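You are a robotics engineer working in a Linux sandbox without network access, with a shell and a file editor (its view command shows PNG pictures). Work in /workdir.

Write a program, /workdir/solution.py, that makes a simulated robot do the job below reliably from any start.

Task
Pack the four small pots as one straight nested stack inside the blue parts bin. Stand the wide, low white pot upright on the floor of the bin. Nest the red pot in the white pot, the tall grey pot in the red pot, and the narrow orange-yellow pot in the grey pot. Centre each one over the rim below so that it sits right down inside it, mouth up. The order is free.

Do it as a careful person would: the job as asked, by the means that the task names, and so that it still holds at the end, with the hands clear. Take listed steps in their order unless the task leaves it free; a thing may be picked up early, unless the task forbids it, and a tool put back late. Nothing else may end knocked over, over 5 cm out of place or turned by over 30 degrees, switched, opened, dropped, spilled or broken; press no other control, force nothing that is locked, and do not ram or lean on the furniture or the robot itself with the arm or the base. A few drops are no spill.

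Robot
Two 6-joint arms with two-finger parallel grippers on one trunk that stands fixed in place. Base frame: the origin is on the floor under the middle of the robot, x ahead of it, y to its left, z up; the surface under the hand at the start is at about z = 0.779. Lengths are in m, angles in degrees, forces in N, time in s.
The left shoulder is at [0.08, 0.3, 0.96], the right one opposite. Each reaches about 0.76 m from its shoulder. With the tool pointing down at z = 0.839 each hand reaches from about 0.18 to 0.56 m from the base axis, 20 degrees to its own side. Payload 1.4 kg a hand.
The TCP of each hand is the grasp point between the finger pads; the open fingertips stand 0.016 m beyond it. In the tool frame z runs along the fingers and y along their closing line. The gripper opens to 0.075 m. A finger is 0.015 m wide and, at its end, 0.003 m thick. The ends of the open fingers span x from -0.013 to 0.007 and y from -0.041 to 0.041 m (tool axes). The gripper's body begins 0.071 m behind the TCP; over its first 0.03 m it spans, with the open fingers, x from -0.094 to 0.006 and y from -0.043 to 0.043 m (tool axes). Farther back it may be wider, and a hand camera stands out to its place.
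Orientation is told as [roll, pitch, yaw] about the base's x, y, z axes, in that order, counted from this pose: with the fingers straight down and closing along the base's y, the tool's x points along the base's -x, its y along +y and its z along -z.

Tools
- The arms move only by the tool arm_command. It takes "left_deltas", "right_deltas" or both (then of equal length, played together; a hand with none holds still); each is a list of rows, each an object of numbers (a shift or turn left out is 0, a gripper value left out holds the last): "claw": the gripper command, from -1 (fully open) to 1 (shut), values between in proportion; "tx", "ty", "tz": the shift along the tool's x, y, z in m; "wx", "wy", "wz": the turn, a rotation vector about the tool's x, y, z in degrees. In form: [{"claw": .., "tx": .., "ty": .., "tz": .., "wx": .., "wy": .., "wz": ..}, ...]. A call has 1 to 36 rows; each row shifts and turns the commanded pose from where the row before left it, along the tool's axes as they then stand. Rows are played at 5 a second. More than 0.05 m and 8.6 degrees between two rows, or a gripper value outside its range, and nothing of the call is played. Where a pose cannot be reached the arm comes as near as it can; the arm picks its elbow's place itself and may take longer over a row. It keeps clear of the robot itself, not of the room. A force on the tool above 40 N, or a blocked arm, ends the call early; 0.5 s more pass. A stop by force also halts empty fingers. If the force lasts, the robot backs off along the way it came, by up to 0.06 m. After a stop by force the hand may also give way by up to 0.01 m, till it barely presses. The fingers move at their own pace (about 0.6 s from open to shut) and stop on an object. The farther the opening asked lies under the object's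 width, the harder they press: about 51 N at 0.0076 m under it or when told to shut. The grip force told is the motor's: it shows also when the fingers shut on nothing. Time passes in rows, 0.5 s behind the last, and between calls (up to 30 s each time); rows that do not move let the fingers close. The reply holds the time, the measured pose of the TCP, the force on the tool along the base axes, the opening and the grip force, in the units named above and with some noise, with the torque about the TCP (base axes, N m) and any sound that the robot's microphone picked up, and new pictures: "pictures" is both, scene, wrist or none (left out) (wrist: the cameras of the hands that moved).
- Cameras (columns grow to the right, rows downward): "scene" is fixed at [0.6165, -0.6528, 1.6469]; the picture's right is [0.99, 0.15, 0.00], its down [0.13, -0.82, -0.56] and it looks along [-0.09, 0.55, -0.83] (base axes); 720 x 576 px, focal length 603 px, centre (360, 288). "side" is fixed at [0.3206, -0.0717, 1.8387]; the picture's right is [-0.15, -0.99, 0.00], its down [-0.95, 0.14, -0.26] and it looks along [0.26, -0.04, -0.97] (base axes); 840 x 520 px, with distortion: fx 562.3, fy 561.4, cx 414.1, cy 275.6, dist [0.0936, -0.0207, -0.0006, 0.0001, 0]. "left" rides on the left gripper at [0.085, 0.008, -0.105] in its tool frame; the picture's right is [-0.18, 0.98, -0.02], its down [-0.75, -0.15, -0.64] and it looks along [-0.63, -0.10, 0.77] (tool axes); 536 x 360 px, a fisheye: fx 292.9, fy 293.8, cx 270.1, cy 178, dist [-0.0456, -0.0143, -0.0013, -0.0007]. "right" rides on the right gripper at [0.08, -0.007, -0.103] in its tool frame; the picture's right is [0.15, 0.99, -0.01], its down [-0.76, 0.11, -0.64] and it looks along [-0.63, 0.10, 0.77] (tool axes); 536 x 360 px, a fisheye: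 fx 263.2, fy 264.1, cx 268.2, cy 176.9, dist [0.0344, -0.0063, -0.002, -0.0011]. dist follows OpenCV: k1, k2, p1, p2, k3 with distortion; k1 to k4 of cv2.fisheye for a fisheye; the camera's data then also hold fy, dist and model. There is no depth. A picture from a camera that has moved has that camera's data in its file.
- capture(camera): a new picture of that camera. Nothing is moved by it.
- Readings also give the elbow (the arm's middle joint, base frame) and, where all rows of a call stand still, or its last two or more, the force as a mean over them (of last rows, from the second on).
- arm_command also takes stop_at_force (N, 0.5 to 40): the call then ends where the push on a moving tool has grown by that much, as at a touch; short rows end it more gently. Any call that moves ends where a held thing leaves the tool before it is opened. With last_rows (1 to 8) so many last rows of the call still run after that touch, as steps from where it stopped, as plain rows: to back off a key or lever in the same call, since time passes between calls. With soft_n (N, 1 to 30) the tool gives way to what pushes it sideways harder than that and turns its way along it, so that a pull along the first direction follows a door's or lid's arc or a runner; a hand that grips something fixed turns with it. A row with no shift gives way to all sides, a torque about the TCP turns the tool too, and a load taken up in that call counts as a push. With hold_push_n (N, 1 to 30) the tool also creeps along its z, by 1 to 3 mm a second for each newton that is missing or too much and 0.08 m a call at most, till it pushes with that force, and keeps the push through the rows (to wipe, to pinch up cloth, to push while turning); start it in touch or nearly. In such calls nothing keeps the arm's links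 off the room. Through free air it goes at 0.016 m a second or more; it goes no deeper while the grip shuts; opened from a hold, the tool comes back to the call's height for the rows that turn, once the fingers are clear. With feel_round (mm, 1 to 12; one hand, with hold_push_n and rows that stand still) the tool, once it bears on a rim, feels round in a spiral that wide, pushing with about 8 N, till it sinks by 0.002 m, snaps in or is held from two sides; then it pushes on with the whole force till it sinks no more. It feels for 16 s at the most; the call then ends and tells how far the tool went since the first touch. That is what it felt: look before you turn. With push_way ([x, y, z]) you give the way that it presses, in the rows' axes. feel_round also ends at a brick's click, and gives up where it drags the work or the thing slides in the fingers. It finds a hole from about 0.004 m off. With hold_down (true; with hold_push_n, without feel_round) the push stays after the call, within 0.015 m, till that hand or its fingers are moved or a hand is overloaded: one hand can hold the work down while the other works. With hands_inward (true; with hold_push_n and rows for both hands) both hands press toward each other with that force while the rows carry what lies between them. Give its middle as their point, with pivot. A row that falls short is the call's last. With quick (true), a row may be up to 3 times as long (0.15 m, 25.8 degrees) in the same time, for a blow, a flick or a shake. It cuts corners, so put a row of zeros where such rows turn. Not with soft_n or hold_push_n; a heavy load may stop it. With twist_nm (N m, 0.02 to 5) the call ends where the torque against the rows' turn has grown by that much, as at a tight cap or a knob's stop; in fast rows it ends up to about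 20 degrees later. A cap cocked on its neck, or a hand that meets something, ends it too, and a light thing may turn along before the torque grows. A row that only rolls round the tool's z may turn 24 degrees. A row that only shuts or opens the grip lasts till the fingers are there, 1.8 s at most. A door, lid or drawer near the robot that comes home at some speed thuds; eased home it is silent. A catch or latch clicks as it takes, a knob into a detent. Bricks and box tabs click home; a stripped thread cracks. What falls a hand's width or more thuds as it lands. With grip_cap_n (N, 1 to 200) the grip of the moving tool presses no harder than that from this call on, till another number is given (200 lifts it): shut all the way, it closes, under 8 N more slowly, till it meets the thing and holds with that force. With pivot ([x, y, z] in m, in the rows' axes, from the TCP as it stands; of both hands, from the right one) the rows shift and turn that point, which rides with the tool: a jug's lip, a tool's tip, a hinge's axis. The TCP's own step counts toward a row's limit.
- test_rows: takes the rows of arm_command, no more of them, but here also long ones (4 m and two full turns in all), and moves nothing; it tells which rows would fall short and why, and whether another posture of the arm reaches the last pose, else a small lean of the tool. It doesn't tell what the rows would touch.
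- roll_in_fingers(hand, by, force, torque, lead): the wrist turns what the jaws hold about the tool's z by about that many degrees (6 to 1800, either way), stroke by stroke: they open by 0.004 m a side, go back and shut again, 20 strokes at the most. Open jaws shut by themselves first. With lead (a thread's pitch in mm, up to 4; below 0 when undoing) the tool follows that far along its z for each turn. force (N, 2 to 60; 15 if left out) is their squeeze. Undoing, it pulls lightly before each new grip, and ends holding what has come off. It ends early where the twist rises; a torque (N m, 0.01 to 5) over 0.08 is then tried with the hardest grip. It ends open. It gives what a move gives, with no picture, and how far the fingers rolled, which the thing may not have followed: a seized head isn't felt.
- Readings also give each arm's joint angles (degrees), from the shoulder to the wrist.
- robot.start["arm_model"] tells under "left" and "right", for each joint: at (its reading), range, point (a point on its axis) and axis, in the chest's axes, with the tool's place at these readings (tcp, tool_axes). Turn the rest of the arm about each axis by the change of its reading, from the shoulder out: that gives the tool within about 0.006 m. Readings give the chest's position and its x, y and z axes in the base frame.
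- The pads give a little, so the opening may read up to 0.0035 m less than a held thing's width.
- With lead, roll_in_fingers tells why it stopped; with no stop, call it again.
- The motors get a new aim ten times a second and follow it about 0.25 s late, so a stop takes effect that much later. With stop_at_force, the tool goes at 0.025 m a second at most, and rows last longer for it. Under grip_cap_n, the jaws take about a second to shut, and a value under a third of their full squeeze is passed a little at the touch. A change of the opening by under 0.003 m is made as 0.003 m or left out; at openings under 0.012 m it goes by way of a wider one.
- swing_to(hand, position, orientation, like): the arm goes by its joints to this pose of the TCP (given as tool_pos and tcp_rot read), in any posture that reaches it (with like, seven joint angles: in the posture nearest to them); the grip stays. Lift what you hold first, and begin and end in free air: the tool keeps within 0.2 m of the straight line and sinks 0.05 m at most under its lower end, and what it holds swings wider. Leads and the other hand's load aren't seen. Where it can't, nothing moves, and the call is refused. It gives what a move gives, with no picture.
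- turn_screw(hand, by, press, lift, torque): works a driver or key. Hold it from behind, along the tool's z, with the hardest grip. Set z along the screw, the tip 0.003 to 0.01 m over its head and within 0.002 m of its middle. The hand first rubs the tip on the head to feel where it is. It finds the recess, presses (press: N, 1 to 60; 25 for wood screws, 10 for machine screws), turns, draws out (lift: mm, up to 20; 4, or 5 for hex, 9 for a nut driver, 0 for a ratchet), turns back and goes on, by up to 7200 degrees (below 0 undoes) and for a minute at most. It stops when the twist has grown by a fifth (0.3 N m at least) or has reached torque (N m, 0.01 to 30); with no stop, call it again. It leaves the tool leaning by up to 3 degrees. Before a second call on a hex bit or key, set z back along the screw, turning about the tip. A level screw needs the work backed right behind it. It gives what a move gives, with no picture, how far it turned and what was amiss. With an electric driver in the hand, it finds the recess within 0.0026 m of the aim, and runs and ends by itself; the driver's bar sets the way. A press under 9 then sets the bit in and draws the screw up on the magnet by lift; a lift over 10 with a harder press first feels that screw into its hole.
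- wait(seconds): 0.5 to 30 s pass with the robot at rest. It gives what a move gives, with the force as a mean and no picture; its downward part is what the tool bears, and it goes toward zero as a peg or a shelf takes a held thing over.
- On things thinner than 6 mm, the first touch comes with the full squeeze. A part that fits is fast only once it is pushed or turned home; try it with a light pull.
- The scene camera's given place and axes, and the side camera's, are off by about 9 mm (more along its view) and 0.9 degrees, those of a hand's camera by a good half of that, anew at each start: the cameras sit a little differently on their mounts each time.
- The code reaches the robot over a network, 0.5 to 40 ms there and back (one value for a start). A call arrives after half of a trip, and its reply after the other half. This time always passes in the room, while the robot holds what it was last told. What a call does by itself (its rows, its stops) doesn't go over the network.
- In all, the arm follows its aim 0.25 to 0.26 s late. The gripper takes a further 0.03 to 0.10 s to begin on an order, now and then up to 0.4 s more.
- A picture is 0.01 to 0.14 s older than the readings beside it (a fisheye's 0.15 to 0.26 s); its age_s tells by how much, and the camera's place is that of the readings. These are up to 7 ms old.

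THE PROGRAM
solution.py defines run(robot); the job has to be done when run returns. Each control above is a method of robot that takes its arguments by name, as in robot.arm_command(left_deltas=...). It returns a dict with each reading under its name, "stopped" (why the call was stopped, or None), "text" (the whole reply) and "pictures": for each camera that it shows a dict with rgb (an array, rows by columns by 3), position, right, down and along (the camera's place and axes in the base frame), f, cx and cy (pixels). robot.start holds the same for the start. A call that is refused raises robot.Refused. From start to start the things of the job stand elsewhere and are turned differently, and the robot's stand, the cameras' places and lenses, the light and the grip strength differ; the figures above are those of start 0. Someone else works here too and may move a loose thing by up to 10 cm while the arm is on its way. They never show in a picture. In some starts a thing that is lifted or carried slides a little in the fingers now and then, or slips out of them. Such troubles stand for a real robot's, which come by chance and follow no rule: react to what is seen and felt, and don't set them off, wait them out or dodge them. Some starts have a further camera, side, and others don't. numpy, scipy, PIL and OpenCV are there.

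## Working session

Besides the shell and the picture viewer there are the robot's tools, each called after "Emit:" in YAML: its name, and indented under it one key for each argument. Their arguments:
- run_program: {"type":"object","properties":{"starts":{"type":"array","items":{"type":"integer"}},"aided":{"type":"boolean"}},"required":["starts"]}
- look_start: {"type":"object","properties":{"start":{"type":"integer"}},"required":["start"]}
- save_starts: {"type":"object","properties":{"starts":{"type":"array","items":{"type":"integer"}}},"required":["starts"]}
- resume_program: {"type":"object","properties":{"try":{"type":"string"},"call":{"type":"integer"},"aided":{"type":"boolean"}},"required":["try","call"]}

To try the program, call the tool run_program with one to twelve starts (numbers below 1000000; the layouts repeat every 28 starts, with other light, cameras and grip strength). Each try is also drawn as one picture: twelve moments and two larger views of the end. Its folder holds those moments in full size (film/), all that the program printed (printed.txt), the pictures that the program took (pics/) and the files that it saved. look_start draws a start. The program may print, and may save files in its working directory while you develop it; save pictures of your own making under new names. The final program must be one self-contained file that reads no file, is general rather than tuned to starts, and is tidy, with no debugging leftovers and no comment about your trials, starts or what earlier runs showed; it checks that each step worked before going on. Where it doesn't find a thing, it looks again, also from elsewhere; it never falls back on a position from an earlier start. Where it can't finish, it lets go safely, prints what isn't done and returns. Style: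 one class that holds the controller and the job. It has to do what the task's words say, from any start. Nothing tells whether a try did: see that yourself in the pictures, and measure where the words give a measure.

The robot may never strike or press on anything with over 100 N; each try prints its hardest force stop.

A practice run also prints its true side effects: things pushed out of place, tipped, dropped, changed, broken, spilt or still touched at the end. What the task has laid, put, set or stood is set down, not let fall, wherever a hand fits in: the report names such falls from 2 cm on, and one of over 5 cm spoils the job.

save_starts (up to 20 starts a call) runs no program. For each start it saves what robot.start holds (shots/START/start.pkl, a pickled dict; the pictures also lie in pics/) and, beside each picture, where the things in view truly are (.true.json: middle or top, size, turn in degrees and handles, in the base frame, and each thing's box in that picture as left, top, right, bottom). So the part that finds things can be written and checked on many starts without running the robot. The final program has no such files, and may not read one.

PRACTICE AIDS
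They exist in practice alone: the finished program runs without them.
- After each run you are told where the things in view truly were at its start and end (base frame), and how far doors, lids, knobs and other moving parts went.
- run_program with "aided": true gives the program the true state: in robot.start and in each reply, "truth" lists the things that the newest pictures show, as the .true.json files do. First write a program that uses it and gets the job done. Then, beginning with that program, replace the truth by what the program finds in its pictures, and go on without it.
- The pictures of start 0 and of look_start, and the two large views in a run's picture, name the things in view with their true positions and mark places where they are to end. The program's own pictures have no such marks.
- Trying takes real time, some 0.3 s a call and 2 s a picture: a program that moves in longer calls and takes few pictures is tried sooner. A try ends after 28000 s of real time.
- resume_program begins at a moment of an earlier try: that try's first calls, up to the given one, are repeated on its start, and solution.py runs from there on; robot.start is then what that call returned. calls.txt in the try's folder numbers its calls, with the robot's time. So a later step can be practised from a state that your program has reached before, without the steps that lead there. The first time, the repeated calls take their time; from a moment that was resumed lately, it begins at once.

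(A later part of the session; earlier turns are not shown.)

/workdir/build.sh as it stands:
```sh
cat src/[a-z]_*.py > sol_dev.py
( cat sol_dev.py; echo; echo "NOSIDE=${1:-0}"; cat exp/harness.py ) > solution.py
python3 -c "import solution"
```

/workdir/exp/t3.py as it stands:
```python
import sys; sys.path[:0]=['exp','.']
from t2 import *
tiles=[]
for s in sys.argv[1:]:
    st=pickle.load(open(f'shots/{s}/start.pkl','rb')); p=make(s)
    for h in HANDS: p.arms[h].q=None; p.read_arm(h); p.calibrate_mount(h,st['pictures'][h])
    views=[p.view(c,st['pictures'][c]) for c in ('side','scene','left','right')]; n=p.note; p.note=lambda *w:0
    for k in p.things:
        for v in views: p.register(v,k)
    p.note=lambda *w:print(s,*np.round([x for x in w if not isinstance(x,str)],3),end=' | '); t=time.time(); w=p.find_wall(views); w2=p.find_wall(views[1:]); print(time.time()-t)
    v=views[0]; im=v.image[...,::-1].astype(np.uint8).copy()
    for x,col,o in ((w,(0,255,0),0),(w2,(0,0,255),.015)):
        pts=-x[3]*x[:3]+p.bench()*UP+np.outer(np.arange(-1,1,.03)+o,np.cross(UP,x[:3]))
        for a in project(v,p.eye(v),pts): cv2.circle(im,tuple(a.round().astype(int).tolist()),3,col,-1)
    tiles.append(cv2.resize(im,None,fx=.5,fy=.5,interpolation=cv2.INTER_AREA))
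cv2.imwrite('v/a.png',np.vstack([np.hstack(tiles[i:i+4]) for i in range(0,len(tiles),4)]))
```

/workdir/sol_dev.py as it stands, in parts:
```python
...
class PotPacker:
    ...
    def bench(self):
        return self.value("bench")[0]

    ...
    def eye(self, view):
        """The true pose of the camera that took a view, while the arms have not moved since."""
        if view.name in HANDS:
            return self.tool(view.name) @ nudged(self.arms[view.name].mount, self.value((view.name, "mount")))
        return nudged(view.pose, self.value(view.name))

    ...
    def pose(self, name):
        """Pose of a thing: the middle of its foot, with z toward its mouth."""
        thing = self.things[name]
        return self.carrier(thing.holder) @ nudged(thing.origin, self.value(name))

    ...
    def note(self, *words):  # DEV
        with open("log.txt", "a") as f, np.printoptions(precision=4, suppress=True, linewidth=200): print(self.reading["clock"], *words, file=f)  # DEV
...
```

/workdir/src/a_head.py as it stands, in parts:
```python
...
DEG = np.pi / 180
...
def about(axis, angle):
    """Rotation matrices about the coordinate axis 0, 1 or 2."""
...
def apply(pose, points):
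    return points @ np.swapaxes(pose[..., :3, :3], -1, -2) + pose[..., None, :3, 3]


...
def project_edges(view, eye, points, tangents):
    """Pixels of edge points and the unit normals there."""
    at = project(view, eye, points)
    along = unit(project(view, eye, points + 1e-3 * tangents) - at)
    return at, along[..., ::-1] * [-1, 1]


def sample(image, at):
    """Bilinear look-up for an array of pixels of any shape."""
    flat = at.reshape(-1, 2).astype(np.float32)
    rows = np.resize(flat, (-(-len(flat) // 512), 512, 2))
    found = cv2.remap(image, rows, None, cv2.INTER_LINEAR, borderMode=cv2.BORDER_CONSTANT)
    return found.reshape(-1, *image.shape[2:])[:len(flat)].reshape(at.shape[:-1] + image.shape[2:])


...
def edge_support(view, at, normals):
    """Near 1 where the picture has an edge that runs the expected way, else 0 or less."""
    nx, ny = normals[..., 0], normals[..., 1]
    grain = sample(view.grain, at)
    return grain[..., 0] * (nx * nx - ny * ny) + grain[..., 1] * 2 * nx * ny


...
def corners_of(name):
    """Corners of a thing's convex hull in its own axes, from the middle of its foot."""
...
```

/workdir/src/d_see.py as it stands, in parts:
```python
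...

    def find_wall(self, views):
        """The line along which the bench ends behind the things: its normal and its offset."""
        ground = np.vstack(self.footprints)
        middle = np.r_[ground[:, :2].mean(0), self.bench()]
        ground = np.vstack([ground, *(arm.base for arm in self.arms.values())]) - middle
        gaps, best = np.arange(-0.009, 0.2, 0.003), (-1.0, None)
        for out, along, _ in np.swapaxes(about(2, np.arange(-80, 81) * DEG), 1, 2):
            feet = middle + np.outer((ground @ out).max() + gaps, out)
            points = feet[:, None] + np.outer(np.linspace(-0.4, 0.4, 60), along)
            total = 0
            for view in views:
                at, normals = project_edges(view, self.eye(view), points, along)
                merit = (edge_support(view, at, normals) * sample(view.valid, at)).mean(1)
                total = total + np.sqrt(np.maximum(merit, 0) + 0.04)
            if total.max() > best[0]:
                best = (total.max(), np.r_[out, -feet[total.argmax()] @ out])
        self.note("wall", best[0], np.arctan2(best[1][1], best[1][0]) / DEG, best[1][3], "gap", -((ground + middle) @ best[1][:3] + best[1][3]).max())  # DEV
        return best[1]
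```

View /workdir/v/a.png

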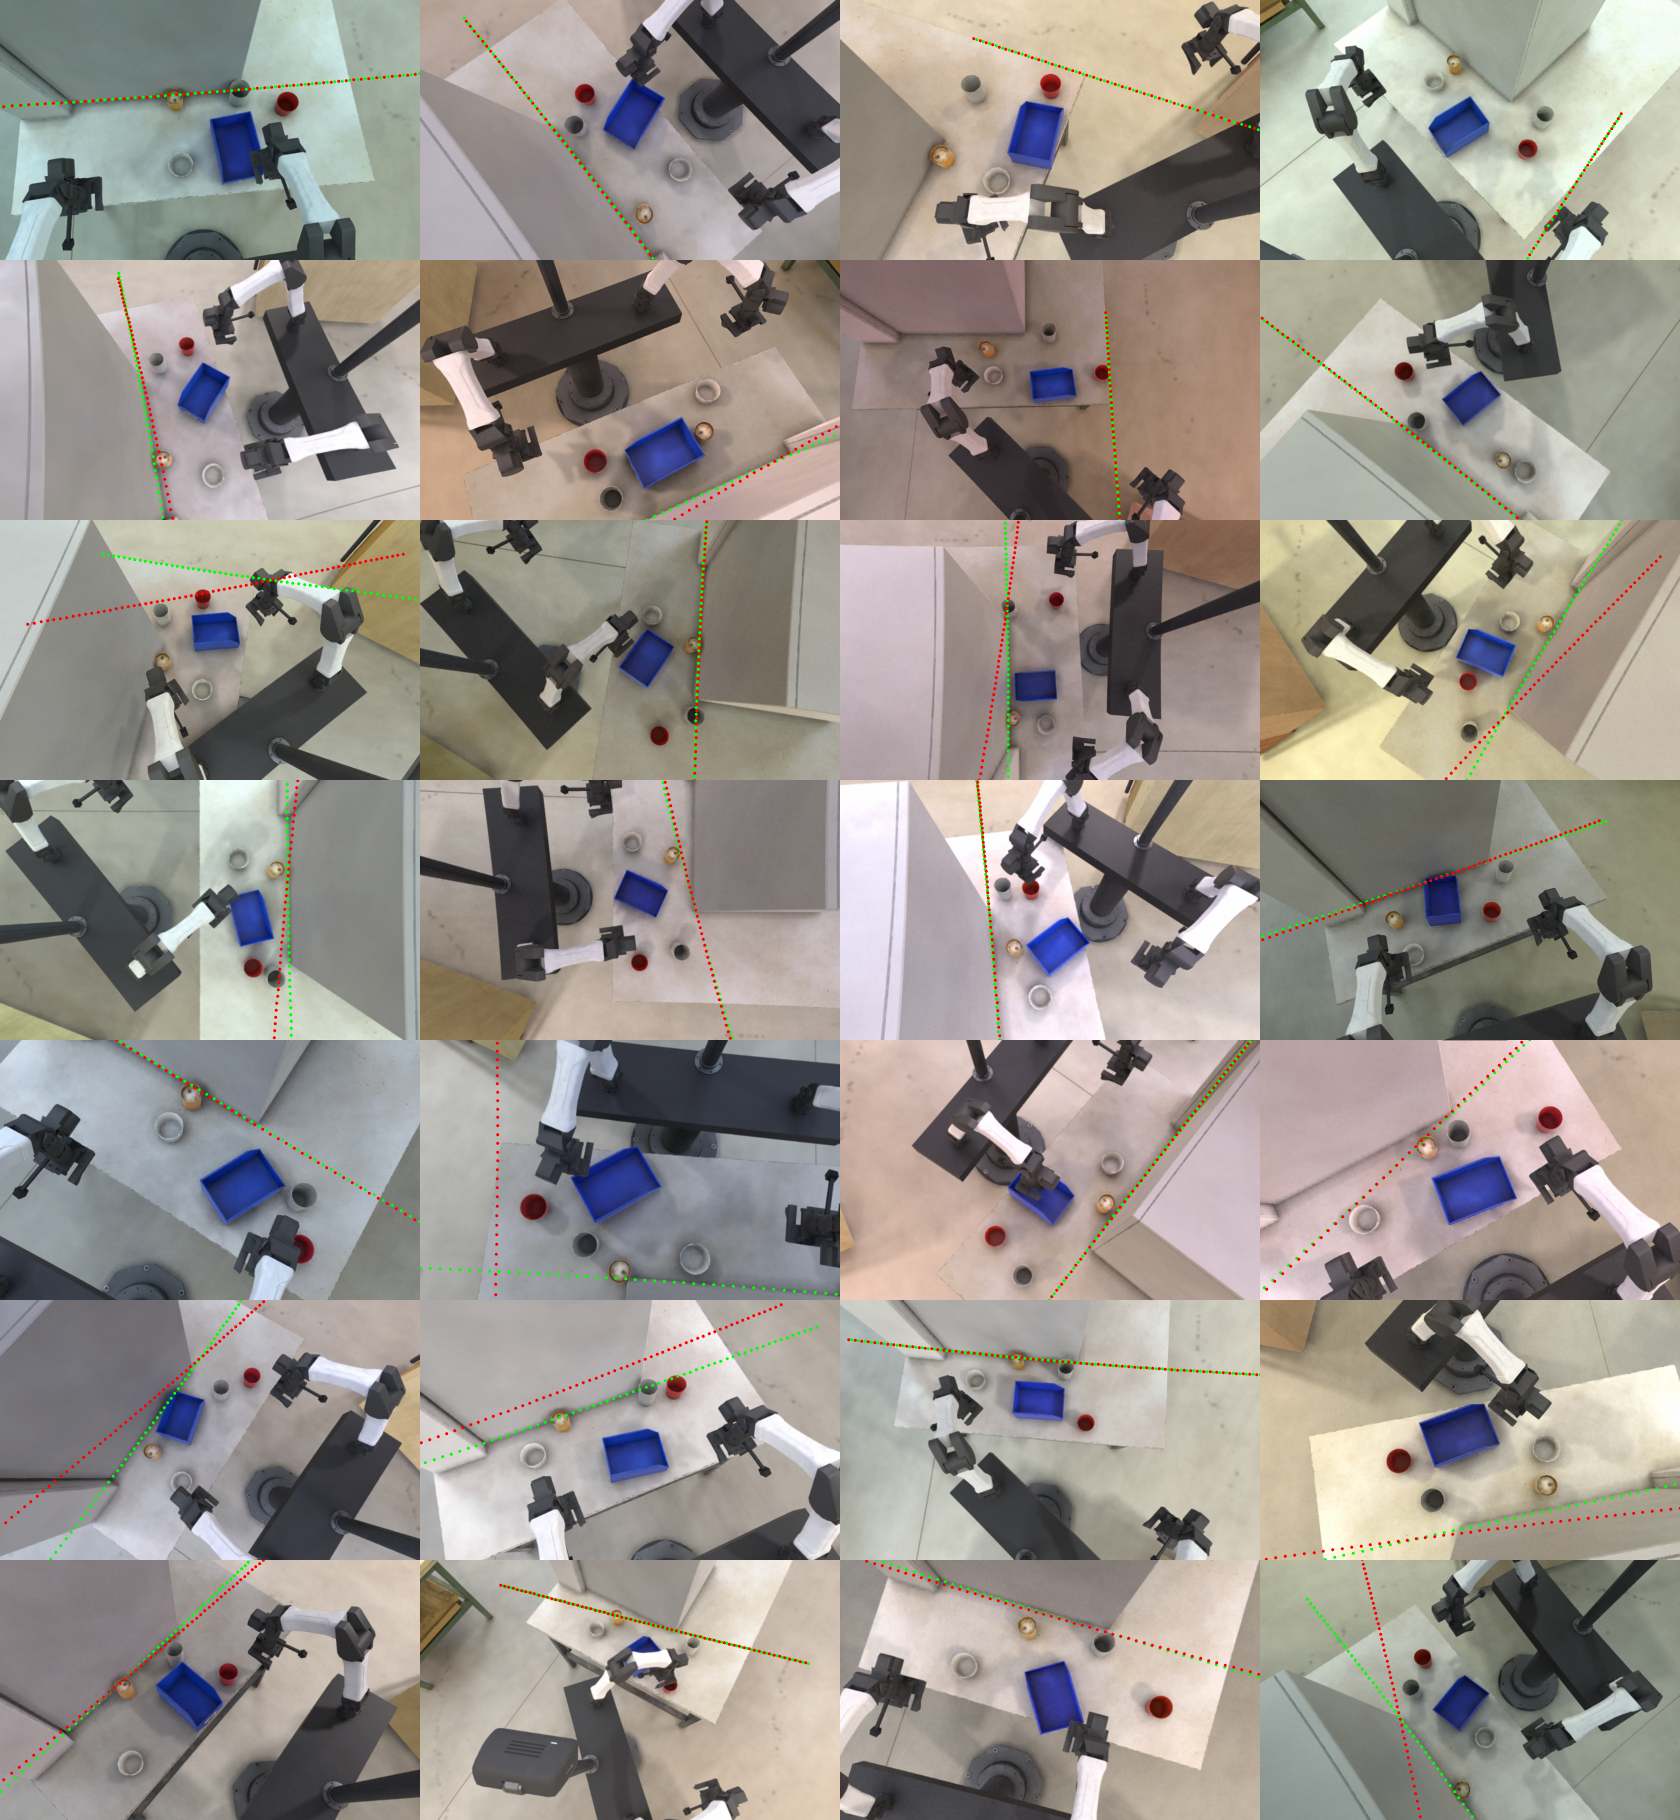

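```bash
cd /workdir && export OMP_NUM_THREADS=1; python3 - <<'EOF'
s=open('src/d_see.py').read()
s=s[:s.index("    def find_wall")]+'''    def find_edge(self, views):
        """The bench's edge between the robot and the things: its inward normal and its offset."""
        ground = np.vstack([apply(self.pose(name), corners_of(name)) for name in self.things])
        middle = np.r_[ground[:, :2].mean(0), self.bench()]
        best = (-1.0, None)
        for inward, along, _ in np.swapaxes(about(2, np.arange(-85, 85, 0.5) * DEG), 1, 2):
            offsets = (ground @ inward).min() - np.arange(-0.03, 0.2, 0.003)
            feet = middle + np.outer(offsets - middle @ inward, inward)
            points = feet[:, None] + np.outer(np.linspace(-0.4, 0.4, 80), along)
            total = 0
            for view in views:
                at, normals = project_edges(view, self.eye(view), points, along)
                merit = (edge_support(view, at, normals) * sample(view.valid, at)).mean(1)
                total = total + ndimage.grey_dilation(merit, 3) + merit
            total *= offsets > 0.05
            if total.max() > best[0]:
                best = (total.max(), np.r_[inward, -offsets[total.argmax()]])
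        self.note("edge", best[0], np.arctan2(best[1][1], best[1][0]) / DEG, best[1][3], "things", (ground @ best[1][:3] + best[1][3]).min(), (ground @ best[1][:3] + best[1][3]).max())  # DEV
        return best[1]

'''
open('src/d_see.py','w').write(s)
s=open('exp/t3.py').read()
s=s.replace('find_wall','find_edge').replace("((w,(0,255,0),0),","((w,(0,255,0),0),(w-[0,0,0,.35],(255,0,0),0),")
open('exp/t3.py','w').write(s)
EOF
sh build.sh; python3 exp/t3.py $(seq 0 27)
```

```text
0 3.572 -4.0 -0.394 0.033 0.398 | 0 2.43 -4.0 -0.397 0.03 0.395 | 2.3901355266571045
1 3.594 -1.0 -0.455 -0.021 0.347 | 1 2.563 -0.5 -0.453 -0.021 0.346 | 2.1746857166290283
2 2.778 44.0 -0.49 -0.012 0.401 | 2 1.684 43.5 -0.492 -0.015 0.4 | 2.2548210620880127
3 3.664 2.0 -0.315 0.006 0.455 | 3 2.236 2.0 -0.315 0.006 0.455 | 2.3342580795288086
4 2.166 2.5 -0.471 -0.015 0.387 | 4 1.671 3.0 -0.446 0.009 0.413 | 2.0966782569885254
5 4.232 -1.0 -0.408 0.03 0.325 | 5 2.735 -1.0 -0.408 0.03 0.325 | 2.0487561225891113
6 4.111 43.5 -0.48 0.009 0.406 | 6 2.531 43.5 -0.48 0.009 0.406 | 2.4278721809387207
7 3.025 44.5 -0.451 -0.006 0.374 | 7 1.553 44.5 -0.451 -0.006 0.374 | 2.4164018630981445
8 2.77 44.0 -0.141 0.027 0.457 | 8 1.973 44.0 -0.141 0.027 0.457 | 2.4349942207336426
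9 2.887 -51.5 -0.491 0.048 0.429 | 9 2.15 -51.5 -0.494 0.045 0.426 | 2.3109993934631348
10 3.909 6.5 -0.326 0.081 0.406 | 10 2.462 6.5 -0.323 0.084 0.409 | 2.329061269760132
11 3.956 5.0 -0.4 0.057 0.374 | 11 3.234 5.0 -0.4 0.057 0.374 | 2.184666395187378
12 3.678 -38.5 -0.475 0.12 0.361 | 12 2.169 -38.5 -0.475 0.12 0.361 | 2.4810009002685547
13 3.221 -6.0 -0.459 0.009 0.355 | 13 2.503 -6.0 -0.459 0.009 0.355 | 2.369616985321045
14 3.701 -42.0 -0.323 -0.015 0.353 | 14 2.151 -42.0 -0.323 -0.015 0.353 | 2.4259934425354004
15 4.095 6.0 -0.458 0.027 0.394 | 15 3.125 6.0 -0.458 0.027 0.394 | 2.3346362113952637
16 3.657 -5.0 -0.449 0.054 0.379 | 16 2.712 -4.5 -0.448 0.054 0.381 | 2.3606467247009277
17 2.715 3.0 -0.247 -0.003 0.408 | 17 1.736 3.0 -0.25 -0.006 0.405 | 2.3160319328308105
18 2.368 -5.0 -0.372 0.006 0.374 | 18 1.76 -4.0 -0.359 0.015 0.384 | 2.383975028991699
19 3.236 0.0 -0.418 0.03 0.348 | 19 2.226 0.0 -0.418 0.03 0.348 | 2.4156863689422607
20 4.665 5.0 -0.467 0.075 0.381 | 20 3.425 5.0 -0.467 0.075 0.381 | 2.126446008682251
21 3.254 -2.0 -0.421 0.039 0.394 | 21 2.11 -2.0 -0.424 0.036 0.391 | 2.2331364154815674
22 3.938 38.0 -0.484 0.048 0.396 | 22 2.376 38.0 -0.484 0.048 0.396 | 2.1428723335266113
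23 3.056 -39.5 -0.477 0.018 0.355 | 23 1.832 -40.0 -0.478 0.018 0.354 | 2.268662691116333
24 4.13 -2.0 -0.456 0.006 0.384 | 24 2.261 -2.0 -0.456 0.006 0.384 | 2.2705345153808594
25 2.444 41.5 -0.472 0.015 0.367 | 25 1.335 41.5 -0.472 0.015 0.367 | 2.4182021617889404
26 2.532 -2.0 -0.452 -0.03 0.362 | 26 1.783 -2.0 -0.452 -0.03 0.362 | 2.2520034313201904
27 4.323 6.5 -0.472 0.015 0.397 | 27 3.367 6.5 -0.472 0.015 0.397 | 2.4224233627319336
```

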